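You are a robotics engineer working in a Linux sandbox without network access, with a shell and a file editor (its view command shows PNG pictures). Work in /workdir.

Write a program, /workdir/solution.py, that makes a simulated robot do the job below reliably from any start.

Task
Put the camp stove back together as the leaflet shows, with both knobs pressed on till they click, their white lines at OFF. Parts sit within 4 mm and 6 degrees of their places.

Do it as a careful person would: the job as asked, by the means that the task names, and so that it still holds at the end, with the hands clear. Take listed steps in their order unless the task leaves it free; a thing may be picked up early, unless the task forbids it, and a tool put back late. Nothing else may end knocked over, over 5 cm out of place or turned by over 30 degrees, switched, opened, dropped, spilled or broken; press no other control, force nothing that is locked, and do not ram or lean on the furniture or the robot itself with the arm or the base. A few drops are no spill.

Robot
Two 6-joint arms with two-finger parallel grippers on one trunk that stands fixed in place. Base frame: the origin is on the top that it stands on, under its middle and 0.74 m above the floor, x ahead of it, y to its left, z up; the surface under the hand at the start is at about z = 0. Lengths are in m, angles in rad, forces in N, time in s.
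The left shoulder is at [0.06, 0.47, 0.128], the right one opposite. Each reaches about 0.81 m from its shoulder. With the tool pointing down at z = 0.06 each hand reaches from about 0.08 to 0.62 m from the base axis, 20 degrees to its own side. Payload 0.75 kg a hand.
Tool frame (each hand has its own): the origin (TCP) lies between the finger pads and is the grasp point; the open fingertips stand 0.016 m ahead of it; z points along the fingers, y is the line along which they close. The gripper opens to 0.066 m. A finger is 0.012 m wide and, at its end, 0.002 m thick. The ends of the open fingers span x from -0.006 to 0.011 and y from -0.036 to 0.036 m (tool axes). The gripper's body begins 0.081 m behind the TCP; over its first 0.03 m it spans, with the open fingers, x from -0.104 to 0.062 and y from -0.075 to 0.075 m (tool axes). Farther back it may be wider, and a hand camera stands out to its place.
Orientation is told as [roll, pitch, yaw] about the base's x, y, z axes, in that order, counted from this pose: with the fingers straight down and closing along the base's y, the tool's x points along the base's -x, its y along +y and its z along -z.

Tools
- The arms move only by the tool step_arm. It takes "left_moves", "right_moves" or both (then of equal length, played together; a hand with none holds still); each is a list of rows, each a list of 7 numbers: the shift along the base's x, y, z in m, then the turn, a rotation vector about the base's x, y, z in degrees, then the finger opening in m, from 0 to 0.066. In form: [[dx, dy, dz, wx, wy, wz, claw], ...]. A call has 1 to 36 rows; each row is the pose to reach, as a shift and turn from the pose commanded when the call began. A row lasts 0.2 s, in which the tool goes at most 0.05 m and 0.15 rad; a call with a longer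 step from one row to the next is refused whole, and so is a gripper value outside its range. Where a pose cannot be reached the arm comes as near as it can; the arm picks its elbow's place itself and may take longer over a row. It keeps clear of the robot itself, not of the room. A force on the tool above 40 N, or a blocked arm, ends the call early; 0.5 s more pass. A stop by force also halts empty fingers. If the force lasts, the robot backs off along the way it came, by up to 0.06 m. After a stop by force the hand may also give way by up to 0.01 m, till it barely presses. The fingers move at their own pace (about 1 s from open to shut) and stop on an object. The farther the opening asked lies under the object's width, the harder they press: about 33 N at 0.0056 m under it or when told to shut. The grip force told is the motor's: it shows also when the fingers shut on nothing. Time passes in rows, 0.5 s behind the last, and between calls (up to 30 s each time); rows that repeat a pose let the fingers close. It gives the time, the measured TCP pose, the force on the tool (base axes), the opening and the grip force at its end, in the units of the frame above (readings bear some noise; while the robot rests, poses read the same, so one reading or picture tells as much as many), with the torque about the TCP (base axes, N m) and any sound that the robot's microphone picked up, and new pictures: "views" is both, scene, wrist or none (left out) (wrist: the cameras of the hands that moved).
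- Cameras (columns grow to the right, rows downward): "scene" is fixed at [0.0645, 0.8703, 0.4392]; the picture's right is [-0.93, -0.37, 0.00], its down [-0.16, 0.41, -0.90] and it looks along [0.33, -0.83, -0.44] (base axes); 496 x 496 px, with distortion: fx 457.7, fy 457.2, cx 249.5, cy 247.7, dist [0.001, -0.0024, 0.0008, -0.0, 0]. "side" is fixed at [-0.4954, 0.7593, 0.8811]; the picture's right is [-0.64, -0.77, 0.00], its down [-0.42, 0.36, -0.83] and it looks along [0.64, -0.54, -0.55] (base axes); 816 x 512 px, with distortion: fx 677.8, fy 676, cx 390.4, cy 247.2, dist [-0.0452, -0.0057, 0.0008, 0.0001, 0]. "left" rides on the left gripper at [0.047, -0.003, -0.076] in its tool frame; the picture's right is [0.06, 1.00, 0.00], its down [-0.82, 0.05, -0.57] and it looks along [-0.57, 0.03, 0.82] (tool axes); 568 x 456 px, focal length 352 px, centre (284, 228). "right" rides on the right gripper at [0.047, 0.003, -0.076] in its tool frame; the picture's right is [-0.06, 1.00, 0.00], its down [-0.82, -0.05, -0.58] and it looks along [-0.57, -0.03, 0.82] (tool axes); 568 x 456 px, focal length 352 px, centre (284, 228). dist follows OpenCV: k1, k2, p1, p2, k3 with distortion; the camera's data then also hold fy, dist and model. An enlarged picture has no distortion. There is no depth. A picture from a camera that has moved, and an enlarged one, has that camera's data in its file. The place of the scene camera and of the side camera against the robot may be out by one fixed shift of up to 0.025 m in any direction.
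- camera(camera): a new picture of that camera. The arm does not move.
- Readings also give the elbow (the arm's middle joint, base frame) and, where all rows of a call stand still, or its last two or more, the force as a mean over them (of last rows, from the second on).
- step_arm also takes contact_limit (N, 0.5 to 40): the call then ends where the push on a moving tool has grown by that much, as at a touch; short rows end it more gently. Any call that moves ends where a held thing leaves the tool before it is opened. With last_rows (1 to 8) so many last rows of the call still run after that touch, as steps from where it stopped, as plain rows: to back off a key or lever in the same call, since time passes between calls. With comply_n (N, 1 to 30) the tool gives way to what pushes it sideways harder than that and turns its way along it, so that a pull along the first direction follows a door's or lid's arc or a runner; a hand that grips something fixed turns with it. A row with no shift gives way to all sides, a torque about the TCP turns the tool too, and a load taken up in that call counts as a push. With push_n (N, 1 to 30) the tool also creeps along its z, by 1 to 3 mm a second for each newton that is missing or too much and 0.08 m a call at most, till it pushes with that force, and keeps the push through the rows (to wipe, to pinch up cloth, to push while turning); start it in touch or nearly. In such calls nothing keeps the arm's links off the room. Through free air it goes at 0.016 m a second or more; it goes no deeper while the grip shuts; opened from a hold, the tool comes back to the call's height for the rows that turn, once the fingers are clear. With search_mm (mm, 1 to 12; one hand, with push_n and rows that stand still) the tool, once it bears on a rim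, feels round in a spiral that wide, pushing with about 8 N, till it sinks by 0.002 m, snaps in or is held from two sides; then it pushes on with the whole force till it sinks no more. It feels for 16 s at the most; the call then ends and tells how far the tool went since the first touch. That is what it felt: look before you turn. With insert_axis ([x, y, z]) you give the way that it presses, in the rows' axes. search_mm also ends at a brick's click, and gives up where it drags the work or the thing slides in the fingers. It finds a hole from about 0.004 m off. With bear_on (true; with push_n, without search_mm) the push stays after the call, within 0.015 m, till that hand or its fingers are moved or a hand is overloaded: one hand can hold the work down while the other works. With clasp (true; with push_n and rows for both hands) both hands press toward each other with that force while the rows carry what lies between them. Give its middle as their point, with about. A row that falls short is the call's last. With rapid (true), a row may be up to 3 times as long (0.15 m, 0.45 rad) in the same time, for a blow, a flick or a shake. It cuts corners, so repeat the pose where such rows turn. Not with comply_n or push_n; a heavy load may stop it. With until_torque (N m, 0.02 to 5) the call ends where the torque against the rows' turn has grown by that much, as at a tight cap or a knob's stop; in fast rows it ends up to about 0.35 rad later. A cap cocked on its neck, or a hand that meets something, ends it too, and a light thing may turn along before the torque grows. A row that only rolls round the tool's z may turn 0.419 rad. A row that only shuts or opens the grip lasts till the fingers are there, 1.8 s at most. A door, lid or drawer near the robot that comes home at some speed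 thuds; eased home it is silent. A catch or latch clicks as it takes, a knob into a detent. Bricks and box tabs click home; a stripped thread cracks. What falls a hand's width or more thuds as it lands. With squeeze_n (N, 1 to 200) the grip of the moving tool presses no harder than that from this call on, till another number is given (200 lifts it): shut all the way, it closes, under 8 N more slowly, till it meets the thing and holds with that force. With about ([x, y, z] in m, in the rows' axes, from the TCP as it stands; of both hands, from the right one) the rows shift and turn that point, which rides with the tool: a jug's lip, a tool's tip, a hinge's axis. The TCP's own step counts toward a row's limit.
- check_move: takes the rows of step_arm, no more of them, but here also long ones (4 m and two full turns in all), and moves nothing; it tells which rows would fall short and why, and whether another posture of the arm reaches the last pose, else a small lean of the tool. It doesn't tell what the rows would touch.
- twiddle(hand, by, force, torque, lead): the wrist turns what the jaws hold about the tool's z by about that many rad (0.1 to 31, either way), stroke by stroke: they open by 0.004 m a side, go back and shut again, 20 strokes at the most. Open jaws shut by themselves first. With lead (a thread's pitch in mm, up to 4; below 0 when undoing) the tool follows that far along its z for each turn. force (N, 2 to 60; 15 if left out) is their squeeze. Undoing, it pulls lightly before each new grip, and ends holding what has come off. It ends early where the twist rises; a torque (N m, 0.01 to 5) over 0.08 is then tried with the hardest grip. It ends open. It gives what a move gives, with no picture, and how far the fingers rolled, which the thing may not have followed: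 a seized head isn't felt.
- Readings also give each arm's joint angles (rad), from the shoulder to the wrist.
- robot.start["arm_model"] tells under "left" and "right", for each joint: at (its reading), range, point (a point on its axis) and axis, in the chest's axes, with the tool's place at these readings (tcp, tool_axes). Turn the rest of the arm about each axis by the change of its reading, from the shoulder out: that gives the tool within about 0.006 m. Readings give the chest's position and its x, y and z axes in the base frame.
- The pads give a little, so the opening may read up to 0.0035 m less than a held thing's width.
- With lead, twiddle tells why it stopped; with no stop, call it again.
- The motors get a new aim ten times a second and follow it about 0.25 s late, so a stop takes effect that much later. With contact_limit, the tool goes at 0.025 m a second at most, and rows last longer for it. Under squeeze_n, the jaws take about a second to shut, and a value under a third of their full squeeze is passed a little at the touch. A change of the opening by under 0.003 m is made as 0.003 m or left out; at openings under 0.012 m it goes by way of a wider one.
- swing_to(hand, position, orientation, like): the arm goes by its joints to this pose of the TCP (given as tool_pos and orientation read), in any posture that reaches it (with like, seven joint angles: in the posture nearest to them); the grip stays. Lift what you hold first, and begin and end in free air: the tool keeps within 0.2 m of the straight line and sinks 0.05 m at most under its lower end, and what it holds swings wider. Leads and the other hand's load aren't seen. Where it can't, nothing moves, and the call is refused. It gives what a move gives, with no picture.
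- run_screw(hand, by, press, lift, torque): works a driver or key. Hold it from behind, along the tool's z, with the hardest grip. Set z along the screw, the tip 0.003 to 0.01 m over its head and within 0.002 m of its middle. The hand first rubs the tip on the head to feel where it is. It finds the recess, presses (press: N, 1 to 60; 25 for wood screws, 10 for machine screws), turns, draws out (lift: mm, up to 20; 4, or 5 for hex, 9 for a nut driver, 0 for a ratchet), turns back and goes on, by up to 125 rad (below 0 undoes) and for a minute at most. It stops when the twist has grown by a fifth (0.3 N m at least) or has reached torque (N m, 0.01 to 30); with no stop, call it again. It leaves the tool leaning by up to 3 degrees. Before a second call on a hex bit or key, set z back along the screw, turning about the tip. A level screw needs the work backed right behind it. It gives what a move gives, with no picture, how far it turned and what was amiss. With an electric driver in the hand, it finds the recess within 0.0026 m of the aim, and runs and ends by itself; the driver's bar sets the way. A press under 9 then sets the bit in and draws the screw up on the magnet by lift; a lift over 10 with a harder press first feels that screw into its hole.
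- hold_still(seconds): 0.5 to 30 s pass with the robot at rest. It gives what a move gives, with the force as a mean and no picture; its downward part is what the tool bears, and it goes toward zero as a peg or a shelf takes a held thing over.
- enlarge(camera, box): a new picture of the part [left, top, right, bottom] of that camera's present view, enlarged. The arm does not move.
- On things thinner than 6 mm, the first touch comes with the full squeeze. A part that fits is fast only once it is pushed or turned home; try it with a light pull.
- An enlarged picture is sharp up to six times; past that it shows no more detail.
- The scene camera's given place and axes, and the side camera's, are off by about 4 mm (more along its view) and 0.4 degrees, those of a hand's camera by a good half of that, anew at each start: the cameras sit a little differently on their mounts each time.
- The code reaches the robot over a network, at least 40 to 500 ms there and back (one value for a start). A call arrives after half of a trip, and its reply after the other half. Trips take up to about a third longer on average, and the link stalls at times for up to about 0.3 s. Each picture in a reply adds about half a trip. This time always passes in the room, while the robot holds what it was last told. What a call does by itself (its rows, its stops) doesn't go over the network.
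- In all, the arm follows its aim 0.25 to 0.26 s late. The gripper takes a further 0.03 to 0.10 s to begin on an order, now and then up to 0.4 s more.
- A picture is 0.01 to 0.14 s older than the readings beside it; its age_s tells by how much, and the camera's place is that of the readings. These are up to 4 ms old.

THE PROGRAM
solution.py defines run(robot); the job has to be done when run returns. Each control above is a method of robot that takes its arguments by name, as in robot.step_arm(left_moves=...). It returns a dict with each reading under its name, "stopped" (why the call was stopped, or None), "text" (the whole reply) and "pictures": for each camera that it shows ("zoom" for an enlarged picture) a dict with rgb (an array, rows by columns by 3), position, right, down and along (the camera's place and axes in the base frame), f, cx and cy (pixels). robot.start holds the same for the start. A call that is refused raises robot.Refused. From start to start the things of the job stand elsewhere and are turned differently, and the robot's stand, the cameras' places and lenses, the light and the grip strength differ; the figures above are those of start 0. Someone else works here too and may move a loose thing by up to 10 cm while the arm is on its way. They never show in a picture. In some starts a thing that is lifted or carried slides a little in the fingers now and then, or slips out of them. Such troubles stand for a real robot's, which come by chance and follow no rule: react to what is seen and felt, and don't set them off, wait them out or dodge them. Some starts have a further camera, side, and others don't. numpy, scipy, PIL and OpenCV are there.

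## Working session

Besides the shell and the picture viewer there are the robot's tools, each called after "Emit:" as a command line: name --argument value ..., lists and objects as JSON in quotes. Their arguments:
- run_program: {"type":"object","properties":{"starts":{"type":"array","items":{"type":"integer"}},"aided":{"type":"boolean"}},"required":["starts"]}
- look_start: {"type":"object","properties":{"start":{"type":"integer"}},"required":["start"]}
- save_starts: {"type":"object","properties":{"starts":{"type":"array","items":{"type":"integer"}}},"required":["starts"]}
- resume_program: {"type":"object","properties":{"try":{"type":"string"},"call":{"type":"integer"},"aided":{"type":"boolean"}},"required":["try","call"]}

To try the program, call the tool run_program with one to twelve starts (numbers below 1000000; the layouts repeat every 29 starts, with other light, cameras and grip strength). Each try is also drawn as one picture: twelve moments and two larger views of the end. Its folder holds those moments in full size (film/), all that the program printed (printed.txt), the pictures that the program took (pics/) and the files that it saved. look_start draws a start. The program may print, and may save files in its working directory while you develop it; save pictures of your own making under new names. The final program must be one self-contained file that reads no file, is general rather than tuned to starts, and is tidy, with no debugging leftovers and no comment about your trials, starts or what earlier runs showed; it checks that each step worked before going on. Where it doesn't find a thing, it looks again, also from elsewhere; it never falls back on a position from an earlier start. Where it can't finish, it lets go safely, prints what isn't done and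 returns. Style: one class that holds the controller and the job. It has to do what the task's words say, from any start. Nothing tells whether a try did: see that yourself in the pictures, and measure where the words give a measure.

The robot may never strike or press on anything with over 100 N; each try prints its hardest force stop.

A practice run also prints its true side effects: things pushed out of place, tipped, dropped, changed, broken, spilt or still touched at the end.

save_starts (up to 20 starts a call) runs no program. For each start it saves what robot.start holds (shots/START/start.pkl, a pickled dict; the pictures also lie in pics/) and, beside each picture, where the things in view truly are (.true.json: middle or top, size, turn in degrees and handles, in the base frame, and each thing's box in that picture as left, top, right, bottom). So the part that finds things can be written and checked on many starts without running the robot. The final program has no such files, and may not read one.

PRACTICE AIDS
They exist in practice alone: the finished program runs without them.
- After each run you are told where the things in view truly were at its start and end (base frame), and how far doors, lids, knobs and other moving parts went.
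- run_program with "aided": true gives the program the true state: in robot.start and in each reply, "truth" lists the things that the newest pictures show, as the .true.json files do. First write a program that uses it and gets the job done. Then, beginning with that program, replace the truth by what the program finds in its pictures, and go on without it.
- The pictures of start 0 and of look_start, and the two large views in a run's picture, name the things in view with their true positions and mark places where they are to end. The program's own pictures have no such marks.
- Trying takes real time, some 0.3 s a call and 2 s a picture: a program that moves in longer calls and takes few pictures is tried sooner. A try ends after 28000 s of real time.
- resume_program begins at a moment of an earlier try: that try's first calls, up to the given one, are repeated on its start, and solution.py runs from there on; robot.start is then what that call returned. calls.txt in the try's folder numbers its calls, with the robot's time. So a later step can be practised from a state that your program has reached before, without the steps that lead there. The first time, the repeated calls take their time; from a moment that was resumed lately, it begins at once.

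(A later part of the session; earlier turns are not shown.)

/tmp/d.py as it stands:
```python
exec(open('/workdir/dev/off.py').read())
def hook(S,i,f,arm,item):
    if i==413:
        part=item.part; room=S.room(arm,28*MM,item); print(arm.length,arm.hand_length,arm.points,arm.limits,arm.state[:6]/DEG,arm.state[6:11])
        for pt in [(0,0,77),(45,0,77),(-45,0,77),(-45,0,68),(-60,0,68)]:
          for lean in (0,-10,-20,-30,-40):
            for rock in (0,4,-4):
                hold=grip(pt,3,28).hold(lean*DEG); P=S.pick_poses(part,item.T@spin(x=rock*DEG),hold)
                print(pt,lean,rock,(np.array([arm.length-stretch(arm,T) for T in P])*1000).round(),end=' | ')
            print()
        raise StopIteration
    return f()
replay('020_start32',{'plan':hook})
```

```bash
cd /workdir && sed -n 1,380p src/p4.py
```

```text
# ---------------------------------------------------------------- the controller and the job

PLAY = np.array([3.5, 20, 9.5, 5.5, 5.7, 5.5]) / 1000  # how far each joint trails its command while it moves, rad
DROOP = 0.045  # how much lower the tool hangs for each metre of reach
OPEN = 0.066
DOWNWARD = np.array([0, 0, -1.0])
ATTEMPTS = 6

# Lookouts: bearing (degrees outward), reach and height about an arm's foot, then the tool's lean and twist.
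STOVE_LOOKOUTS = [(-55, 0.37, 0.24, 0, 30), (-48, 0.42, 0.22, 12, -25), (-58, 0.36, 0.2, -5, 0),
                  (-45, 0.3, 0.27, 0, 0), (-65, 0.4, 0.25, 0, 20), (-35, 0.4, 0.25, 5, -20)]
TABLE_LOOKOUTS = [(-72, 0.25, 0.26, 26, 0), (-34, 0.26, 0.27, 22, 0), (-2, 0.25, 0.27, 24, 0), (-2, 0.42, 0.25, 12, 0),
                  (-17, 0.44, 0.24, 6, 12)]
MORE_LOOKOUTS = [(-45, 0.42, 0.25, 15, 0), (-70, 0.38, 0.25, 20, -30), (-20, 0.33, 0.25, 15, 0), (15, 0.3, 0.25, 20, 0),
                 (-55, 0.24, 0.22, 30, 0), (-10, 0.24, 0.22, 30, 0), (-8, 0.47, 0.21, 0, 0), (-25, 0.47, 0.22, 0, 0)]
PARKED = (-22, 0.33, 0.21, 0, 0)


class Setback(Exception):
    """A step didn't come off."""


class StoveAssembly:
    """Controls the two arms and does the job."""

    def __init__(self, robot):
        self.robot, self.reply = robot, robot.start
        self.arms = [self.new_arm('left', 1), self.new_arm('right', -1)]

    # ------------------------------------------------------------ the arms' state

    def new_arm(self, name, side):
        model = self.reply['arm_model'][name]
        chest = pose(np.transpose(self.reply['chest axes']), self.reply['chest position'])
        points = apply(chest, model['point'])[JOINTS]
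        home = chest @ pose(Rotation.from_matrix(np.transpose(model['tool_axes'])).as_matrix(), model['tcp'])
        arm = Rec(name=name, side=side, zero=np.array(model['at'])[JOINTS], limits=np.array(model['range'])[JOINTS].T,
                  points=points, axes=unit(np.array(model['axis'])[JOINTS] @ chest[:3, :3].T), home=home,
                  length=norm(points[2] - points[1]) + norm(points[4] - points[2]),
                  hand_length=norm(home[:3, 3] - points[4]), state=np.zeros(len(STATE_DOUBT)),
                  doubt=np.diag(STATE_DOUBT ** 2), lead=np.zeros(6), opening=OPEN, sightings=0,
                  held=None, clicked=False, last_seen=None, misled=[], loose={}, placed={})
        arm.limits[1, [0, 4]] = WAIST_LIMIT, arm.limits[1, 4] - 0.06
        self.read(arm)
        shot = self.reply['pictures'][name]
        axes = Rotation.from_matrix(np.c_[shot['right'], shot['down'], shot['along']]).as_matrix()
        arm.mount = inv(chain(arm, arm.q)[0]) @ pose(axes, shot['position'])
        arm.white_balance = np.float32(shot['rgb'].mean() / shot['rgb'].mean((0, 1)))
        return arm

    def read(self, arm):
        """Takes over the newest readings of an arm."""
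        reading = lambda key: self.reply[f'{arm.name}_{key}']
        tool = pose(Rotation.from_euler('xyz', reading('orientation')).as_matrix(), reading('tool_pos')) @ DOWN
        angles = np.array(reading('joint angles'))[JOINTS]
        q = joints_for(arm, tool, angles)
        arm.q = angles if q is None or abs(q - angles).max() > 0.02 else q
        arm.width = reading('gripper_width')

    def other(self, arm):
        return self.arms[arm is self.arms[0]]

    def tool(self, arm):
        return true_tool(arm, arm.q)

    def seat(self, arm, part, seen_by=None):
        """Where that arm's part belongs, by the calibration of the arm that looks at it."""
        return stove_pose((seen_by or arm).state) @ shift(part.place[0] * MM, arm.side * part.place[1] * MM, part.seat)

    # ------------------------------------------------------------ moving

    def commands(self, arm, path):
        """The poses to command, from the present one on, to lead the joints along a path, and the lead at its end.

        Each joint is commanded ahead by the play that its friction gives it."""
        def command(q):
            T = chain(arm, q)[0]
            return shift(z=DROOP * norm(T[:2, 3] - arm.points[0, :2])) @ T

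        lead, last, poses = arm.lead, arm.q, [command(arm.q + arm.lead)]
        for q in path:
            lead, last, before = np.clip(lead + q - last, -PLAY, PLAY), q, poses[-1]
            move = gap(before, command(q + lead))
            count = int(max(norm(move[:3]) / 0.147, norm(move[3:]) / 0.049)) + 1
            poses += [nudge(before, k / count * move) for k in range(1, count + 1)]
        return poses, lead

    def drive(self, paths, views='none', **options):
        """Leads arms along paths of joint readings, given as (arm, path)."""
        plans = [self.commands(arm, path) for arm, path in paths]
        count = max(len(poses) for poses, _ in plans)
        for first in range(0, count - 1, 36):
            moves = {}
            for (arm, _), (poses, _) in zip(paths, plans):
                start, *rest = (poses + poses[-1:] * count)[first:min(first + 37, count)]
                moves[f'{arm.name}_moves'] = [[*(T - start)[:3, 3].tolist(), *(turn_vector((T @ inv(start))[:3, :3]) / DEG).tolist(),
                                               float(arm.opening)] for T in rest]
            try:
                self.reply = self.robot.step_arm(**moves, views=views, **options)
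            except self.robot.Refused as refusal:
                raise Setback(f'a move was refused: {refusal}')
            trouble = self.reply['stopped'] or next((key for key in self.reply if 'out of reach' in key), None)
            for (arm, path), (_, lead) in zip(paths, plans):
                self.read(arm)
                left_over = np.clip(path[-1] + lead - arm.q, -PLAY, PLAY)
                arm.lead = np.zeros(6) if trouble else np.where(abs(lead) >= PLAY, lead, left_over)
                if arm.held and (arm.width < 1 * MM or 'left the tool' in (trouble or '')):
                    arm.last_seen, arm.held = self.tool(arm) @ arm.held.T, None
                    raise Setback('it slipped out of the fingers')
            if trouble and 'search_mm' not in options:
                raise Setback(trouble)

    def joints(self, arm, T, q=None):
        q = aim(arm, T, q)
        if q is None:
            raise Setback('a pose is out of reach')
        return q

    def straight(self, arm, goal):
        """The joint path on which the tool goes straight to goal."""
        start, path = self.tool(arm), [arm.q]
        move = gap(start, goal)
        count = int(max(norm(move[:3]) / 0.11, norm(move[3:]) / 0.015)) + 1
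        for share in np.arange(1, count + 1) / count:
            path.append(self.joints(arm, nudge(start, share * move), path[-1]))
        return path[1:]

    def sweep(self, arm, q, end):
        """The path on which the joints go evenly from q to end, the tool sinking no lower than on a straight line."""
        poses = [true_tool(arm, q + share * (end - q)) for share in np.linspace(0, 1, 7)]
        moves = np.array([gap(a, b) for a, b in zip(poses, poses[1:])])
        count = int(6 * max(norm(moves[:, :3], axis=1).max() / 0.135, norm(moves[:, 3:], axis=1).max() / 0.044)) + 1
        path = []
        for share in np.r_[np.arange(0.5, count), count] / count:
            angles = q + share * (end - q)
            T = true_tool(arm, angles)
            sag = (1 - share) * poses[0][2, 3] + share * poses[-1][2, 3] - T[2, 3]
            raised = aim(arm, shift(z=sag) @ T, angles) if sag > MM else None
            path.append(angles if raised is None else raised)
        return path

    def within_reach(self, arm, T):
        """The pose T, drawn toward the arm's foot or away from it as far as the arm needs."""
        outward, outline = np.r_[unit(T[:2, 3] - arm.points[0, :2]), 0], cloud(hand(OPEN))
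        for _ in range(60):
            if stretch(arm, T) > arm.length - 22 * MM:
                T = shift(*-3 * MM * outward) @ T
            elif self.own_room(arm, T, outline) < 10 * MM:
                T = shift(*3 * MM * outward) @ T
            else:
                break
        return T

    def raised(self, arm, q, height, inward=0):
        """The joints with the tool drawn inward and brought up to a height, or as near to it as they can."""
        T = true_tool(arm, q)
        T = shift(*-inward * unit(T[:2, 3] - arm.points[0, :2])) @ T
        for rise in [*np.arange(height - T[2, 3], MM, -0.02), 0]:
            higher = aim(arm, self.within_reach(arm, shift(z=rise) @ T), q)
            if higher is not None:
                return higher
        return q

    def route(self, arm, goal):
        """A joint path to goal, over whatever stands in the way."""
        end = self.joints(arm, goal)
        if not arm.sightings:
            return self.sweep(arm, arm.q, end)
        room = self.room(arm)
        ends = [true_tool(arm, q) for q in (arm.q, end)]
        at_ends = [room(T) - 2 * MM for T in ends]

        def spare(T):
            """The room left at T beyond what is needed, which is less only close to a tight end."""
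            return room(T) - min(22 * MM, *(least + 0.3 * norm((T - E)[:3, 3]) for least, E in zip(at_ends, ends)))

        low, high = sorted(T[2, 3] for T in ends)
        ways = [(height, inward) for height in [low, *(high + np.arange(0, 0.15, 0.025))] for inward in (0, 0.06, 0.12)]
        routes = []
        for height, inward in sorted(ways, key=lambda way: way[0] + 0.7 * way[1]):
            up, down = (q if T[2, 3] >= height else self.raised(arm, q, height) for q, T in zip((arm.q, end), ends))
            middle = [self.raised(arm, (up + down) / 2, height, inward)] if inward else []
            stops = [arm.q, up, *middle, down, end]
            legs = [self.sweep(arm, a, b) for a, b in zip(stops, stops[1:]) if abs(a - b).max() > 0.002]
            path = [q for leg in legs for q in leg] or [end]
            routes.append((min(spare(true_tool(arm, q)) for q in path), path))
            if routes[-1][0] >= 0:
                break
        return max(routes, key=lambda route: route[0])[1]

    def travel(self, *goals):
        """Brings arms, given as (arm, tool pose), to their goals."""
        self.drive([(arm, self.route(arm, goal)) for arm, goal in goals])

    def glide(self, arm, goal):
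        self.drive([(arm, self.straight(arm, goal))])

    def step(self, arm, point, move, rot):
        """Shifts a point that rides with the tool by a small move, and turns the tool toward the orientation rot.

        Joints that would first have to take up their play are spared where a slight lean does as well."""
        riding = lambda x: true_tool(arm, arm.q + x) @ shift(*point)
        now, before = riding(0), arm.q
        error, J = gap(now, pose(rot, now[:3, 3] + move)), slopes(now, riding, 6)
        weights = np.repeat([0.015 * (1 + (norm(error[:3]) / DEG) ** 4), 1], 3) ** 2
        change = np.linalg.solve(J, error)
        for _ in range(2):
            slack = 1.5 * (PLAY - np.sign(change) * arm.lead)
            change = np.linalg.solve(J.T * weights @ J + np.diag(slack ** 2), J.T * weights @ error)
        self.drive([(arm, [before + change])])
        arm.lead = np.where(abs(arm.q - before) > 0.004, np.sign(arm.q - before) * PLAY, arm.lead)

    def approach(self, arm, goal, point, way):
        """Brings the tool to goal along a direction, in ever shorter steps that each take out the sideways error of a
        point that rides with it. Returns how far that point is left short, and how far aside."""
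        def errors():
            error = apply(goal, point) - apply(self.tool(arm), point)
            return error @ way, error - (error @ way) * way

        ahead, aside = errors()
        allowance = max(ahead, 0) + 20 * MM
        for _ in range(16):
            if ahead < 1 * MM and (norm(aside) < 1 * MM or ahead < -2 * MM) or allowance < 0:
                break
            stride = ahead / np.ceil(ahead / np.clip(0.5 * ahead, 4.5 * MM, 25 * MM)) if ahead > 1 * MM else 0
            self.step(arm, point, aside + stride * way, goal[:3, :3])
            (ahead, aside), allowance = errors(), allowance - max(stride, norm(aside))
        return ahead, norm(aside)

    def set_fingers(self, arm, opening):
        arm.opening = opening
        self.drive([(arm, [arm.q])])

    def let_go(self, arm):
        """Opens the fingers a little, draws them back from the thing and lifts the hand."""
        arm.held = None
        self.set_fingers(arm, min(OPEN, arm.width + 15 * MM))
        self.glide(arm, self.within_reach(arm, self.tool(arm) @ shift(z=-0.035)))
        arm.opening = OPEN
        self.drive([(arm, self.sweep(arm, arm.q, self.raised(arm, arm.q, min(self.tool(arm)[2, 3] + 0.04, 0.24))))])

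    def lookout(self, arm, bearing, reach, height, lean, twist):
        """The tool's pose for a lookout; it leans less where the wrist can't bend so far."""
        foot = shift(*arm.points[0, :2]) @ spin(z=arm.side * bearing * DEG)
        upright = foot @ shift(reach, 0, height) @ spin(z=arm.side * twist * DEG) @ DOWN
        poses = [self.within_reach(arm, upright @ spin(y=(lean - less) * DEG)) for less in (0, 4, 8, 12, 16)]
        return next((T for T in poses if aim(arm, T) is not None), poses[-1])

    def lookout_at(self, arm, point, distance, lean):
        """A tool pose from which the camera has a point well in view."""
        bearing = np.arctan2(*(point - arm.points[0])[1::-1])
        bearing = arm.side * max(arm.side * bearing, -70 * DEG)
        return self.within_reach(arm, shift(*point) @ spin(z=bearing) @ DOWN @ spin(y=lean * DEG) @ shift(z=-distance))

    def park(self, *arms):
        self.travel(*[(arm, self.lookout(arm, *PARKED)) for arm in arms])

    # ------------------------------------------------------------ keeping clear

    def own_room(self, arm, T, outline):
        """How far the hand is from the arm's foot, and the upper arm from the walls, with the tool at T."""
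        foot = distance(FOOT, apply(T, outline) - (*arm.points[0, :2], 0))
        if not arm.sightings:
            return foot
        return min(foot, distance(WALLS, apply(inv(stove_pose(arm.state)), [elbow_corner(arm, T)])) - 55 * MM)

    def room(self, arm, opening=None, without=None):
        """A function that tells how far the hand, with what it holds, is from other things at a tool pose."""
        stove, held = stove_pose(arm.state), arm.held
        things = [apply(item.T, item.part.points) for item in arm.loose.values() if item is not without]
        things += [apply(self.seat(owner, part, arm), part.points) for owner in self.arms for part in owner.placed.values()]
        things = np.vstack(things + [apply(stove, cloud(POSTS + JETS + SPINDLES))])
        solids = hand(arm.width if opening is None else opening)
        outline = np.vstack([cloud(solids)] + ([apply(held.T, held.part.points)] if held else []))

        def clearance(T):
            near = apply(inv(T), things[norm(things - T[:3, 3], axis=1) < 0.22])
            gaps = [distance(solids, near), distance(FIXTURES, apply(inv(stove) @ T, outline)), self.own_room(arm, T, outline)]
            if held:
                gaps.append(distance(held.part.bulk, apply(inv(held.T), near)))
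            return min(gaps)
        return clearance

    # ------------------------------------------------------------ seeing the stove

    def picture(self, arm, hide_fingers=True):
        shot = self.reply['pictures'][arm.name]
        hidden = np.ones(shot['rgb'].shape[:2], np.uint8)
        hidden[4:-4, 4:-4] = 0
        pic = Rec(smooth=cv2.GaussianBlur(shot['rgb'] * arm.white_balance, (0, 0), 0.7), hidden=hidden, q=arm.q,
                  f=shot['f'], centre=np.array([shot['cx'], shot['cy']]) - 0.5)
        return covered(pic, [(fingers(arm.width), inv(arm.mount))], 5) if hide_fingers else pic

    def look(self, *arms):
        """New pictures from the hands' cameras."""
        self.drive([(arm, [arm.q]) for arm in arms], views='wrist')
        return [self.picture(arm) for arm in arms]

    def camera(self, arm, pic):
        return true_tool(arm, pic.q) @ arm.mount

    def views(self, arm, pictures):
        return [(pic, self.camera(arm, pic)) for pic in pictures]

    def locate_camera(self, arm):
        """Finds where the camera sits on the hand from the outline of the open fingers."""
        fit = fit_shape([(self.picture(arm, False), arm.mount)], fingers(arm.width)[:2], np.eye(4), spread(0.12, 5),
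                        (30, 20, 12, 6, 3, 2), step=0.7 * MM)
        if fit.support > 0.5:
            arm.mount = inv(fit.T) @ arm.mount
        return fit.support > 0.5

    def expect(self, arm, pic):
        """The stove's pose in a picture by the arm's calibration, its covariance, and its slopes by the state."""
        seen = lambda x: inv(true_tool(arm, pic.q, arm.state + x) @ arm.mount) @ stove_pose(arm.state + x)
        J = slopes(seen(0), seen, len(arm.state))
        return seen(0), J @ arm.doubt @ J.T + J[:, HAND] @ spread(0.06, 0.2) @ J[:, HAND].T, J

    def learn(self, arm, pic, T):
        """Updates the arm's calibration on a picture that shows the stove at about T in the camera's frame."""
        arm.doubt = arm.doubt + np.diag(STATE_DRIFT ** 2)
        expected, doubt, J = self.expect(arm, pic)
        fit = fit_shape([(pic, np.eye(4))], STOVE, T, doubt, (3, 2), expected)
        gain = arm.doubt @ J.T @ inv(doubt)
        arm.state, arm.doubt = arm.state + gain @ gap(expected, fit.T), arm.doubt - gain @ (doubt - fit.doubt) @ gain.T

    def sight_stove(self, arm, pic):
        """Refines the calibration on what the picture shows of the stove, which may have been pushed a little.
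        Tells whether it was seen."""
        things = [(part.shape, self.seat(owner, part, arm)) for owner in self.arms for part in owner.placed.values()]
        things += [(owner.held.part.shape, self.shared(arm, owner) @ self.tool(owner) @ owner.held.T)
                   for owner in self.arms if owner.held]
        pic = covered(pic, [(shape, inv(self.camera(arm, pic)) @ T) for shape, T in things])
        views, (expected, doubt, _) = [(pic, np.eye(4))], self.expect(arm, pic)
        fit = fit_shape(views, STOVE, expected, doubt, (10, 6, 3, 2))
        if fit.count < 0.65 * fit.total:
            pushed = fit_shape(views, STOVE, expected, doubt + spread((0, 0, 1.5), (8, 8, 0)), (24, 12, 6, 3, 2))
            if pushed.count > max(1.25 * fit.count, 0.5 * pushed.total, 50):
                fit = pushed
                for one in self.arms:
                    one.doubt[PLACE, PLACE] += np.diag([8 * MM, 8 * MM, 1.5 * DEG]) ** 2
        if fit.count < 0.5 * fit.total + 5:
            return False
        self.learn(arm, pic, fit.T)
        return True

    def shared(self, arm, owner):
        """Takes poses by the calibration of owner to those by that of arm, by way of the stove."""
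        return stove_pose(arm.state) @ inv(stove_pose(owner.state))

    def find_stove(self, arm, pic):
        """Looks for the stove anywhere in the picture and calibrates on it."""
        views, cam = [(pic, np.eye(4))], self.camera(arm, pic)
        fits = [fit_shape(views, STOVE, T, spread(2, 8), (10, 6, 3, 2)) for T in stove_guesses(pic, cam)]
        best = max(fits, key=lambda fit: fit.count * fit.support, default=None)
        if not best or best.support < 0.45 or best.count < 100:
            return False
        place = (cam @ best.T)[:2, 3]
        if not arm.sightings or norm(place - arm.state[PLACE][:2]) > 0.05:
            arm.doubt[PLACE], arm.doubt[:, PLACE] = 0, 0
            arm.doubt[PLACE, PLACE] = np.diag(STATE_DOUBT[PLACE] ** 2)
            arm.state[PLACE], arm.sightings = (*place, 0), 0
        self.learn(arm, pic, best.T)
        arm.sightings += 1
        return True

    def calibrate(self):
        """Finds the stove, and learns from several views of it where each hand really is."""
        unsure = [arm for arm in self.arms if not self.locate_camera(arm)]
        for number, view in enumerate(STOVE_LOOKOUTS, 1):
            self.travel(*[(arm, self.lookout(arm, *view)) for arm in self.arms])
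            for arm, pic in zip(self.arms, self.look(*self.arms)):
                if any(arm is one for one in unsure) and self.locate_camera(arm):
                    unsure = [one for one in unsure if one is not arm]
                if not self.find_stove(arm, pic) and arm.sightings:
                    arm.sightings += self.sight_stove(arm, pic)
            if number >= 3 and all(arm.sightings >= 3 for arm in self.arms):
                return
        if not all(arm.sightings for arm in self.arms):
```

```bash
cd /workdir && sed -n 381,739p src/p4.py
```

```text
            raise Setback('the stove was not found')

    # ------------------------------------------------------------ seeing the parts

    def nearest(self, views, part, T):
        """The two views that show most of a part at T."""
        def shown(view):
            Q = apply(inv(view[1]) @ T, part.points)
            return unhidden(view[0], Q).mean() ** 2 / norm(Q.mean(0))
        return sorted(views, key=shown, reverse=True)[:2]

    def search(self, arm, part, pictures, levels=(6 * MM,)):
        """Looks for a part in the pictures, on the arm's half of the work; notes it and tells whether it was seen."""
        stove = inv(stove_pose(arm.state))

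        def allowed(places, level):
            x, y = np.moveaxis(places @ stove[:2, :2].T + stove[:2, 3], -1, 0)
            borne = (abs(x) < 0.135) & (abs(y) < 0.215) if level > 0.05 else (x < -0.14) | (abs(y) > 0.222)
            reach = norm(places - arm.points[0, :2], axis=-1)
            return borne & (y * arm.side > -0.05) & (abs(y) < 0.65) & (x < 0.37) & (reach > 0.1) & (reach < 0.66)

        def fit_at(group, T):
            group = self.nearest(group, part, T)
            fit = fit_part(group, part, T)
            misled = sum(norm(fit.T[:2, 3] - place) < 15 * MM for place in arm.misled)
            fit.count *= misled < 2 and coloured(group, part, fit.T)
            return fit

        views = self.views(arm, pictures)
        fits = [fit_at(views, T) for T in (arm.last_seen, self.seat(arm, part)) if T is not None and len(levels) > 1]
        middle = arm.points[0, :2] + (0.27, -0.13 * arm.side)
        for group in [views] + [[view] for view in views if len(views) > 1]:
            for level in levels:
                for T in part_guesses(group, part, middle, level, lambda places: allowed(places, level)):
                    fit = fit_at(group, T)
                    if allowed(fit.T[:2, 3], level):
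                        fits.append(fit)
                        if merit(fit) > 0.62:
                            break
            best = max(fits, key=merit, default=None)
            if best and merit(best) > 0.5:
                arm.loose[part.name] = Rec(part=part, T=best.T, pictures=[pic for pic, _ in self.nearest(views, part, best.T)])
                return True
        return False

    def survey(self):
        """Looks over the table on both sides and notes where the parts lie."""
        pictures = []
        for view in TABLE_LOOKOUTS:
            self.travel(*[(arm, self.lookout(arm, *view)) for arm in self.arms])
            pictures.append(self.look(*self.arms))
        for arm, own in zip(self.arms, zip(*pictures)):
            for pic in own:
                self.sight_stove(arm, pic)
            for part in PARTS:
                self.search(arm, part, own)

    def locate(self, arm, part):
        """The part as last seen. If it is lost, the arm looks for it round that place and then all over its side."""
        if part.name in arm.loose:
            return arm.loose[part.name]
        goals = [self.lookout(arm, *view) for view in TABLE_LOOKOUTS + MORE_LOOKOUTS]
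        if arm.last_seen is not None:
            goals.sort(key=lambda T: norm(apply(T, (-0.05, 0, 0.23))[:2] - arm.last_seen[:2, 3]))
            goals.insert(0, self.lookout_at(arm, np.r_[arm.last_seen[:2, 3], 0], 0.24, 0))
        levels = [6 * MM] + [PLATE_HEIGHT + height * MM for height in {3, 16, 30, part.seat / MM}]
        for goal in (T for T in goals if aim(arm, T) is not None):
            arm.opening = OPEN
            self.travel((arm, goal))
            pictures = self.look(arm)
            self.sight_stove(arm, pictures[0])
            if self.search(arm, part, pictures, levels):
                return arm.loose[part.name]
        arm.misled = []
        raise Setback('it is nowhere to be seen')

    def refit(self, arm, item, least=0.4):
        """Measures a loose part anew from where the hand is."""
        pic, = self.look(arm)
        view, part = self.views(arm, [pic]), item.part
        both = fit_part(view + self.views(arm, item.pictures[-2:]), part, item.T)
        fit = fit_shape(view, part.shape, both.T, spread(0.3, 0.5), (3, 2))
        if merit(fit) < least:
            arm.last_seen = arm.loose.pop(part.name).T
            arm.misled.append(item.T[:2, 3])
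            self.search(arm, part, [pic])
            raise Setback('it is not where it was')
        item.T, item.pictures = fit.T, item.pictures + [pic]

    def stove_views(self, arm, watchers):
        """New views from the watching arms, calibrated on the stove and given in the frame of arm."""
        views = []
        for watcher, pic in zip(watchers, self.look(*watchers)):
            self.sight_stove(watcher, pic)
            if watcher is not arm:
                things = [(part.shape, self.seat(owner, part, watcher)) for owner in self.arms for part in owner.placed.values()]
                things.append((hand(arm.width), self.shared(watcher, arm) @ self.tool(arm)))
                pic = covered(pic, [(shape, inv(self.camera(watcher, pic)) @ T) for shape, T in things])
            views.append((pic, self.shared(arm, watcher) @ self.camera(watcher, pic)))
        return views

    def measure_held(self, arm, watchers):
        """Measures how the part sits in the fingers, where it may have slid or swung between the pads."""
        held, views = arm.held, self.stove_views(arm, watchers)
        views = [(pic, inv(self.tool(arm)) @ cam) for pic, cam in views]
        slid = lambda x: nudge(shift(*PAD), x) @ shift(*-PAD) @ held.T
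        J = slopes(held.T, slid, 6)
        doubt = J @ spread((1.5, 5, 1.5), (4, 0.7, 4)) @ J.T
        fits = []
        for pitch, x, z in [(0, 0, 0), (0, 0, 6), (0, 6, 0), (0, -6, 0), (12, 0, 0), (-12, 0, 0), (24, 0, 0), (-24, 0, 0)]:
            T = slid(np.array([0, pitch * DEG, 0, x * MM, 0, z * MM]))
            fits.append(fit_face(views[1], held.part, T) if held.part.shape is SHIELD else
                        fit_shape(views, held.part.shape, T, doubt, (16, 10, 5, 3, 2), step=1.0 * MM))
            if merit(fits[-1]) > 0.65:
                break
        best = max(fits, key=merit)
        if merit(best) > 0.4:
            held.T = best.T
        if tilt(held.T @ held.plan.hold) > 22 * DEG:
            raise Setback('it has swung in the fingers')
        return merit(best) > 0.4

    def misfit(self, arm, item=None):
        """How far a loose part, or else the held one, is from its seat: sideways, upward, and by which angle."""
        part, T = (item.part, item.T) if item else (arm.held.part, self.tool(arm) @ arm.held.T)
        D = inv(self.seat(arm, part)) @ T
        askew = 0 if len(part.turns) > 4 else min(abs(np.angle(np.exp(1j * (heading(D) - part.turns)))))
        return norm(apply(D, (0, 0, part.height / 2))[:2]), D[2, 3], max(tilt(D), askew)

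    def seated(self, arm, item=None):
        aside, up, angle = self.misfit(arm, item)
        return aside < 3.2 * MM and -4 * MM < up < 2.5 * MM and angle < 4.5 * DEG

    # ------------------------------------------------------------ choosing a grasp

    def cheapest(self, arm, options, room):
        """The best of some options, each a cost, a key and the tool's poses for it, the one at the work first."""
        def strain(poses):
            T = poses[0]
            outward = unit(T[:2, 3] - arm.points[0, :2])
            spare = arm.length - max(stretch(arm, P) for P in poses)
            return (0.5 * np.arccos(np.clip(-unit(T[:2, 0]) @ outward, -1, 1)) ** 2 / np.pi + 2 * tilt(T @ DOWN) ** 2
                    + (3 * max(0, 1 - spare / 0.03) ** 2 if spare > 8 * MM else np.inf))

        best = np.inf, None
        for cost, key, poses in sorted(((cost + strain(poses), key, poses) for cost, key, poses in options), key=lambda o: o[0]):
            if cost >= best[0]:
                break
            cost += room(poses)
            if cost < best[0] and all(aim(arm, T) is not None for T in poses):
                best = cost, key
        return best

    def pick_poses(self, part, T, hold):
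        """The tool's poses to take a part: on it, just clear of it, looking at it, and with it lifted."""
        grasp = T @ hold
        depth = part.height - hold[2, 3] + 16 * MM
        lift = max(0.04 - apply(T, part.points)[:, 2].min(), part.entry + 0.018)
        return grasp, grasp @ shift(z=-depth - 10 * MM), grasp @ shift(z=-depth - 0.045), shift(z=lift) @ grasp

    def place_poses(self, part, T, hold):
        """The tool's poses to put a part in: seated, hovering, and drawn back empty."""
        return T @ hold, shift(z=part.hover) @ T @ hold, T @ hold @ shift(z=-0.035)

    def plan(self, arm, item):
        """Chooses how to hold a part, so that the hand has room and reach both where it lies and where it belongs."""
        part, seat = item.part, self.seat(arm, item.part)
        rooms = {opening: self.room(arm, opening, item) for opening in {style.opening for style in part.grips}}
        lowest = apply(item.T, part.points)[:, 2].min()
        floor = min(lowest + 3 * MM, PLATE_HEIGHT if lowest > 0.04 else BOARD_HEIGHT)
        squeeze = lambda gap, wanted: 4 * max(0, 1 - gap / wanted) ** 2 + 20 * (gap < 0)

        def at_pick(poses):
            tips = apply(poses[0], [(x * MM, s * style.opening / 2, 16 * MM) for x in (-2, 8) for s in SIDES])
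            return squeeze(min(map(rooms[style.opening], poses)), 15 * MM) + squeeze(tips[:, 2].min() - floor, 5 * MM)

        def at_seat(poses):
            return squeeze(min(map(rooms[style.opening], poses)) + 5 * MM, 12 * MM)

        turns = [(0, spin(z=angle)) for angle in part.turns]
        aside = [(1.5, shift(y=arm.side * 52 * MM))]
        rocked = [(0.8, S @ spin(x=s * 3.5 * DEG)) for _, S in turns for s in SIDES if part.shape is SHIELD]
        stances = turns + [(cost, S) for cost, S in rocked if tilt(item.T @ S) < 5.5 * DEG]
        best = np.inf, None
        for lean in np.array([0, 10, -10, 20, -20, 30, -30]) * DEG:
            for style in part.grips:
                hold, targets = style.hold(lean), turns if style.firm else aside
                if 3 * lean ** 2 + targets[0][0] < best[0]:
                    pick = self.cheapest(arm, [(cost, S, self.pick_poses(part, item.T @ S, hold)) for cost, S in stances], at_pick)
                    place = self.cheapest(arm, [(cost, S, self.place_poses(part, seat @ S, hold)) for cost, S in targets], at_seat)
                    total = 3 * lean ** 2 + pick[0] + place[0]
                    if total < best[0]:
                        best = total, Rec(style=style, hold=hold, stance=pick[1], target=place[1])
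        if best[0] > 20:
            arm.last_seen = arm.loose.pop(part.name).T
            raise Setback('there is no room to take it')
        return best[1]

    # ------------------------------------------------------------ the steps

    def pick(self, arm, item):
        """Takes a part and lifts it."""
        part, arm.opening = item.part, OPEN
        poses = lambda: self.pick_poses(part, item.T @ plan.stance, plan.hold)
        if part.shape is SHIELD:
            self.travel((arm, self.lookout_at(arm, apply(item.T, (0, 0, part.height / 2)), 0.13, -25)))
        else:
            plan = self.plan(arm, item)
            self.travel((arm, poses()[2]))
        self.refit(arm, item)
        plan = self.plan(arm, item)
        arm.opening = plan.style.opening
        if norm(gap(self.tool(arm), poses()[2])[:3]) > 20 * DEG:
            self.travel((arm, poses()[2]))
        self.glide(arm, poses()[1])
        self.refit(arm, item, 0.2 if part.shape is SHIELD else 0.4)
        grasp, _, _, lifted = poses()
        short, aside = self.approach(arm, grasp, PAD, grasp[:3, 2])
        if short > 4 * MM or aside > 4 * MM:
            raise Setback('the fingers were blocked')
        self.set_fingers(arm, 0)
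        if not max(plan.style.width - 4.5 * MM, 1 * MM) < arm.width < plan.style.width + 2 * MM:
            raise Setback('the fingers missed it')
        squared = nudge(plan.hold, gap(grasp, self.tool(arm)) * (0, 1, 0, 1, 0, 1))
        arm.held = Rec(part=part, T=inv(squared), plan=plan, origin=item.T @ plan.stance)
        arm.clicked &= part.shape is not KNOB
        del arm.loose[part.name]
        self.glide(arm, lifted)

    def sink(self, arm, goal):
        """Lowers the held part straight down to the height that it has with the tool at goal, letting it be guided."""
        depth = (self.tool(arm) - goal)[2, 3]
        count = int(np.ceil(depth / (7 * MM)))
        for _ in range(count):
            self.step(arm, arm.held.T[:3, 3], depth / count * DOWNWARD, self.tool(arm)[:3, :3])

    def press_on(self, arm):
        """Lets the held knob feel for its spindle, and presses it down till it clicks."""
        for force in (20, 30):
            self.drive([(arm, [arm.q] * 8)], push_n=force, search_mm=5, insert_axis=DOWNWARD.tolist())
            arm.clicked = any(sound in str(self.reply.get('heard')) for sound in ('snap', 'click'))
            if arm.clicked or not 0 < self.misfit(arm)[1] < 7 * MM:
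                break
        return arm.clicked

    def insert(self, arm, watchers, goal):
        """Lowers the hovering part into its seat; goal(height) is the tool's pose with the part that high above it."""
        held, part = arm.held, arm.held.part
        lower = lambda height: self.approach(arm, goal(height), held.T[:3, 3], DOWNWARD)
        measured = self.measure_held(arm, watchers)
        lower(part.entry + 10 * MM)
        if not (self.measure_held(arm, watchers) or measured) or lower(part.entry + 3 * MM)[1] > 1.8 * MM:
            return False
        if not held.plan.style.firm:
            self.sink(arm, goal(0))
            return True
        if part.shape is KNOB:
            return self.press_on(arm)
        if part.shape is SHIELD:
            self.sink(arm, goal(part.entry - 9 * MM))
            self.measure_held(arm, watchers)
            _, up, angle = self.misfit(arm)
            if up > part.entry - 4 * MM or angle > 4 * DEG:
                return False
            lower(5 * MM)
        for depth in (1 * MM, 3 * MM):
            if self.misfit(arm)[1] > 1 * MM:
                self.sink(arm, goal(-depth))
        self.measure_held(arm, watchers)
        return self.seated(arm)

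    def place(self, arm):
        """Carries the held part to the stove, puts it in, lets go and looks how it sits."""
        held, part = arm.held, arm.held.part
        seat = lambda: self.seat(arm, part) @ held.plan.target
        goal = lambda height: shift(z=height) @ seat() @ inv(held.T)
        goals = [(arm, goal(part.hover))]
        if part.shape is SHIELD:
            across = stove_pose(self.other(arm).state) @ shift(SLOT[0] * MM, -0.06 * arm.side, 0.16)
            across = across @ spin(z=arm.side * np.pi / 2) @ DOWN @ spin(y=-20 * DEG)
            goals.append((self.other(arm), self.within_reach(self.other(arm), across)))
        watchers = [watcher for watcher, _ in goals]
        self.travel(*goals)
        for _ in range(4):
            if self.insert(arm, watchers, goal):
                break
            self.glide(arm, shift(z=goal(part.hover)[2, 3] - self.tool(arm)[2, 3]) @ self.tool(arm))
        else:
            raise Setback('it would not go into its seat')
        self.let_go(arm)
        arm.last_seen = seat()
        views = self.stove_views(arm, watchers)
        fit = fit_face(views[1], part, seat()) if part.shape is SHIELD else fit_part(views, part, seat())
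        self.note('placed', gap(seat(), fit.T), merit(fit))
        if merit(fit) > 0.35:
            arm.loose[part.name] = Rec(part=part, T=fit.T, pictures=[])
        if len(watchers) > 1:
            self.park(self.other(arm))

    def put_back(self, arm):
        """Sets the held part down where it was taken, with the hand turned as it was then."""
        if not arm.held:
            return
        held, part = arm.held, arm.held.part
        grasp, arm.last_seen = held.origin @ held.plan.hold, held.origin
        then, now = apply(held.origin, part.points), apply(grasp @ held.T, part.points)
        goal = shift(*(then - now).mean(0)[:2], max(then[:, 2].min() - now[:, 2].min(), -3 * MM)) @ grasp
        self.travel((arm, self.within_reach(arm, shift(z=part.entry + 0.03) @ goal)))
        self.glide(arm, shift(z=part.entry + 0.015) @ goal)
        self.approach(arm, goal, held.T[:3, 3], DOWNWARD)
        arm.loose[part.name] = Rec(part=part, T=held.origin, pictures=[])

    def recover(self, arm):
        """After a setback: sets down what the hand holds, and draws the hands clear. Each gets a second try."""
        for action, one in [(self.put_back, arm), (self.let_go, arm), (self.park, self.other(arm))]:
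            for _ in range(2):
                with suppress(Setback):
                    action(one)
                    break

    def install(self, arm, part):
        """Puts one part in its place, starting over till it is seen to sit there."""
        trouble, arm.last_seen, arm.misled = None, None, []
        for _ in range(2 * ATTEMPTS):
            try:
                item = self.locate(arm, part)
                if self.seated(arm, item) and (arm.clicked or part.shape is not KNOB):
                    arm.placed[part.name] = arm.loose.pop(part.name).part
                    with suppress(Setback):
                        self.park(arm)
                    return
                self.pick(arm, item)
                self.place(arm)
                trouble = 'it does not sit right'
            except Setback as setback:
                trouble = setback
                self.recover(arm)
        raise Setback(f'{arm.name} {part.name}: {trouble}')

    def note(self, *args):
        pass

    def run(self):
        try:
            self.calibrate()
            self.survey()
            for part in PARTS:
                for arm in self.arms:
                    self.install(arm, part)
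        except Setback as setback:
            print('Stopped:', setback)
            for arm in self.arms:
                self.recover(arm)
        missing = [f'{arm.name} {part.name}' for part in PARTS for arm in self.arms if part.name not in arm.placed]
        print('Not done: ' + ', '.join(missing) if missing else 'The stove is assembled.')


def run(robot):
    StoveAssembly(robot).run()
```

```bash
cd /workdir && cat dev/dbg.py && cat dev/off.py && cat dev/scan.py && cat dev/t/plan.py && cat dev/sub.py && ls dev dev/t
```

```text
# ======== development only ========
import pickle as _pk, time as _tm, traceback as _tb
np.set_printoptions(suppress=True, linewidth=200, precision=1)
_out = []
_print = print
def _say(*a): _out.append(' '.join(map(str, a)))
def print(*a): _say('PRINT', *a); _print(*a)
def _g(x): return 'rot%s pos%s' % (np.round(x[:3] / DEG, 1), np.round(x[3:] / MM, 1))
class _Logged:
    def __init__(s, robot):
        s._r, s.start, s.Refused, s.log = robot, robot.start, robot.Refused, []
        s._add('start', {}, robot.start)
    def _add(s, name, k, r):
        r = dict(r)
        if 'pictures' in r:
            r['pictures'] = {c: {**p, 'rgb': cv2.imencode('.png', p['rgb'], [cv2.IMWRITE_PNG_COMPRESSION, 1])[1]} for c, p in r['pictures'].items()}
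        s.log.append((name, k, r))
    def __getattr__(s, name):
        def call(**k):
            try: r = getattr(s._r, name)(**k)
            except s.Refused as e:
                s.log.append((name, k, {'refused': str(e)})); _say('REFUSED', name, e); raise
            s._add(name, k, r)
            odd = {a: b for a, b in r.items() if a not in s.start and not any(w in a for w in ('allow a turn', 'mean', 'hardest press', 'stops so far'))}
            if name != 'check_move' and (odd or r.get('stopped')): _say('   #%d' % (len(s.log) - 1), name, r.get('stopped'), odd)
            return r
        return call
def _trace(name, show):
    f = getattr(StoveAssembly, name, None)
    if f is None: return
    def g(self, *a, **k):
        try: r = f(self, *a, **k)
        except Setback as e:
            _say('#%d' % (len(self.robot.log) - 1), name, 'SETBACK', e); raise
        try: text = show(self, r, *a, **k)
        except Exception as e: text = 'trace failed %r' % e
        if text: _say('#%d t%.0f' % (len(self.robot.log) - 1, self.reply['time_s']), name, text)
        return r
    setattr(StoveAssembly, name, g)
_fits = []
_fs = fit_shape
def fit_shape(*a, **k):
    f = _fs(*a, **k); _fits.append(f); del _fits[:-12]; return f
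def _p(T): return '%s tilt %.0f head %.0f' % (np.round(T[:3, 3] / MM, 1), tilt(T) / DEG, heading(T) / DEG)
StoveAssembly.note = lambda s, t, x, *a: _say('#%d' % (len(s.robot.log) - 1), t, _g(x), *[round(float(b), 2) for b in a])
_trace('find_stove', lambda s, r, arm, pic: '' if r else '%s failed' % arm.name)
_trace('calibrate', lambda s, r: '%s' % [(a.sightings, a.state[PLACE] * 1000) for a in s.arms])
_trace('search', lambda s, r, arm, part, *a, **k: '%s %s %s' % (arm.name, part.name, r and _p(arm.loose[part.name].T)))
_trace('refit', lambda s, r, arm, item, *a: 'm%.2f %s' % (merit(_fits[-1]), _p(item.T)))
_trace('plan', lambda s, r, arm, item: '%s %s w%.0f lean %.0f pick %.0f place %.0f' % (arm.name, item.part.name, r.style.width / MM, np.arcsin(r.hold[2, 0]) / DEG, heading(item.T @ r.stance @ r.hold @ DOWN) / DEG, heading(r.target @ r.hold @ DOWN) / DEG) + ' ROCK' * int(tilt(r.stance) > .01))
_trace('measure_held', lambda s, r, arm, w: '%s seen%s m%.2f w%.1f %s off %s' % (r, ''.join(_seen[-len(w):]), merit(_fits[-1]), arm.width / MM, _g(gap(DOWN, arm.held.T)), _g(gap(s.seat(arm, arm.held.part) @ arm.held.plan.target, s.tool(arm) @ arm.held.T))))
_seen = []
_trace('sight_stove', lambda s, r, arm, pic: '' if _seen.append('-+'[int(r)]) or r or _fits[-1].total < 25 else '%s no: n %.0f/%d' % (arm.name, _fits[-1].count, _fits[-1].total))
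_trace('approach', lambda s, r, *a, **k: 'short %.1f aside %.1f' % (r[0] / MM, r[1] / MM))
_trace('insert', lambda s, r, *a: '' if r else 'FAILED')
for _n in ('pick', 'place', 'locate', 'put_back', 'let_go', 'park', 'survey'): _trace(_n, lambda *a, **k: '')
_trace('install', lambda s, r, arm, part: 'DONE %s %s' % (arm.name, part.name))
def _job(robot): StoveAssembly(robot).run()
def run(robot):
    robot = _Logged(robot)
    try: _job(robot)
    except Exception: _print(_tb.format_exc()); _say(_tb.format_exc())
    finally:
        _pk.dump(robot.log, open('log.pkl', 'wb')); open('trace.txt', 'w').write('\n'.join(_out) + '\n')
import sys,pickle,time,glob,json,os
sys.path.insert(0,'/workdir/dev')
from mont import mont
from truth import truth
src=''.join(open(f).read() for f in sorted(glob.glob('/workdir/src/p*.py')))
exec(compile(src,'solution_all','exec'),globals())
open('/tmp/solution_all.py','w').write(src)
import linecache; linecache.cache['solution_all']=(len(src),None,src.splitlines(True),'solution_all')
np.set_printoptions(suppress=True,linewidth=220,precision=2)
def draw(pic,fit,im=None,gamma=.8):
    if im is None: im=(255*(np.clip(pic.smooth,0,255)/255)**gamma).astype(np.uint8)
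    for p,w,e in fit.edges:
        if p.smooth is not pic.smooth: continue
        for (u,v),wt,er in zip(project(p,apply(w@fit.T,e.P)).round().astype(int),e.weight,e.error):
            if 0<=u<im.shape[1] and 0<=v<im.shape[0]: im[v,u]=(0,255,0) if wt>.3 and abs(er)<1 else (255,0,255)
    return im
KIND={'steel drip ring':'drip ring','grey burner base':'burner base','brass flame ring':'flame ring','black burner disc':'burner disc','black pan support':'pan support','red gas knob':'knob','green wind shield':'wind shield'}
def survey_data(s):
    L=pickle.load(open(f'/workdir/runs/008_start{s}/log.pkl','rb'))
    S=StoveAssembly(Rec(start=L[0][1])); tr=truth(s%29); st=[t for t in tr if 'camp stove' in t['name']][0]
    out=[]
    for arm in S.arms:
        S.reply=L[0][1]; S.locate_camera(arm); pics=[]
        for tag,r in L:
            S.reply=r; S.read(arm); pics.append(S.picture(arm))
        ok=S.find_stove(arm,pics[1]); oks=[S.sight_stove(arm,pics[k]) for k in(0,2,5)]
        W=stove_pose(arm.state)@shift(-st['centre'][0]-.002,-st['centre'][1],-.06)
        parts={KIND[t['name']]:Rec(c=apply(W,t['centre']),t=t) for t in tr if t['name'] in KIND and (t['centre'][1]-st['centre'][1])*arm.side>0}
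        out.append((S,arm,pics,parts,[ok]+oks))
    return out
STARTS=[2,4,5,6,7,9,13,15,18,22,25,28]
def load(run):
    L=pickle.load(open(f'/workdir/runs/{run}/log.pkl','rb'))
    return L
def dec(r):
    r=dict(r)
    if 'pictures' in r: r['pictures']={c:{**p,'rgb':cv2.imdecode(p['rgb'],1)} for c,p in r['pictures'].items()}
    return r
class Replay:
    class Refused(Exception): pass
    def __init__(s,L): s.L=L; s.i=0; s.start=dec(L[0][2])
    def __getattr__(s,name):
        def call(**k):
            s.i+=1
            if s.i>=len(s.L) or s.L[s.i][0]!=name: raise StopIteration(s.i)
            if 'refused' in s.L[s.i][2]: raise s.Refused(s.L[s.i][2]['refused'])
            return dec(s.L[s.i][2])
        return call
def replay(run,hooks={},own=True):
    """hooks: method name -> f(S,i,orig,*args)"""
    if own:
        text=open(f'/workdir/runs/{run}/solution.py').read().split('# ======== development only')[0]; G={}; exec(compile(text,run,'exec'),G)
    else: G={}; exec(compile(src,'solution_all','exec'),G)
    G['print']=lambda *a,**k:None
    R=Replay(load(run)); C=G['StoveAssembly']
    for n,h in hooks.items():
        def mk(f,h): return lambda S,*a,**k: h(S,R.i,lambda:f(S,*a,**k),*a,**k)
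        setattr(C,n,mk(getattr(C,n),h))
    S=C(R)
    try: S.run()
    except StopIteration as e: print('replay ended at',e)
    return S
import sys,re,glob,os
for d in sorted(glob.glob(f'/workdir/runs/{sys.argv[1]}_start*'),key=lambda d:int(d.split('start')[1])):
    out=[];last=None
    for l in open(d+'/trace.txt'):
        if "'snap'" in l or not re.search(r'SETBACK|FAILED|False|failed|   #|Traceback|Error|REFUSED',l): continue
        m=re.search(r'#(\d+)',l)
        if 'SETBACK' in l and last==(m and m.group(1)): continue
        if 'SETBACK' in l: last=m.group(1)
        l=re.sub(r't\d+ ','',l.strip()); l=re.sub(r'; the commanded pose.*','',l); l=re.sub(r' w\d.*','',l) if 'measure_held' in l else l
        out.append(l[:130])
    print('==',os.path.basename(d),len(out)); print('   '+' | '.join(out[:22]))
exec(open('/workdir/dev/off.py').read())
for s in [int(a) for a in sys.argv[1:]] or STARTS:
    for S,arm,pics,parts,oks in survey_data(s):
        o=[]; t=time.time()
        for part in PARTS:
            if S.search(arm,part,pics[2:]): it=arm.loose[part.name]; d=(apply(it.T,[0,0,part.height/2])-parts[part.name].c)*1000; o.append('%.0f,%.0f,%.0f t%d/%d'%(*d,tilt(it.T)/DEG,parts[part.name].t['tilt']))
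            else: o.append(None)
        print(s,arm.name[0],''.join('-+'[k] for k in oks),' | '.join(map(str,o)),round(time.time()-t,1)); o=[]; t=time.time()
        for part in PARTS:
            if part.name not in arm.loose: continue
            it=arm.loose[part.name]
            try: r=S.plan(arm,it); o.append('w%.0f %.0f %.0f %.0f'%(r.style.width/MM,np.arcsin(r.hold[2,0]) / DEG, heading(it.T @ r.stance @ r.hold @ DOWN) / DEG, heading(r.target @ r.hold @ DOWN) / DEG)+' ROCK'*int(tilt(r.stance)>.01))
            except Setback as e: o.append(str(e))
            arm.loose.pop(part.name,0); arm.placed[part.name]=part
        for a in S.arms: a.placed={}
        print('        ',' | '.join(o),round(time.time()-t,1))
p1,p2,p3,p4=['/workdir/src/p%d.py'%k for k in (1,2,3,4)]
def sub(f,a,b):
    s=open(f).read(); assert s.count(a)==1,(f,a,s.count(a)); open(f,'w').write(s.replace(a,b))
def between(f,a,b,new):
    s=open(f).read(); assert s.count(a)==1,(f,a,s.count(a)); i=s.index(a); j=s.index(b,i+1); open(f,'w').write(s[:i]+new+s[j:])
dev:
base.py
build.sh
calls.py
dbg.py
dv.py
edge.py
fits.py
kin.py
mont.py
mp.py
off.py
pics.py
scan.py
shapefit.py
stove_geo.py
sub.py
t
tr.py
truth.py
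vis.py
x_fine.py

dev/t:
cmd.py
e1.py
e2.py
e3.py
exp1.py
exp2.py
exp3.py
exp4.py
foot.py
fric.py
geo.py
geo2.py
geo3.py
held.py
held2.py
held3.py
innov.py
plan.py
post.py
pushed.py
sag.py
sh.py
```

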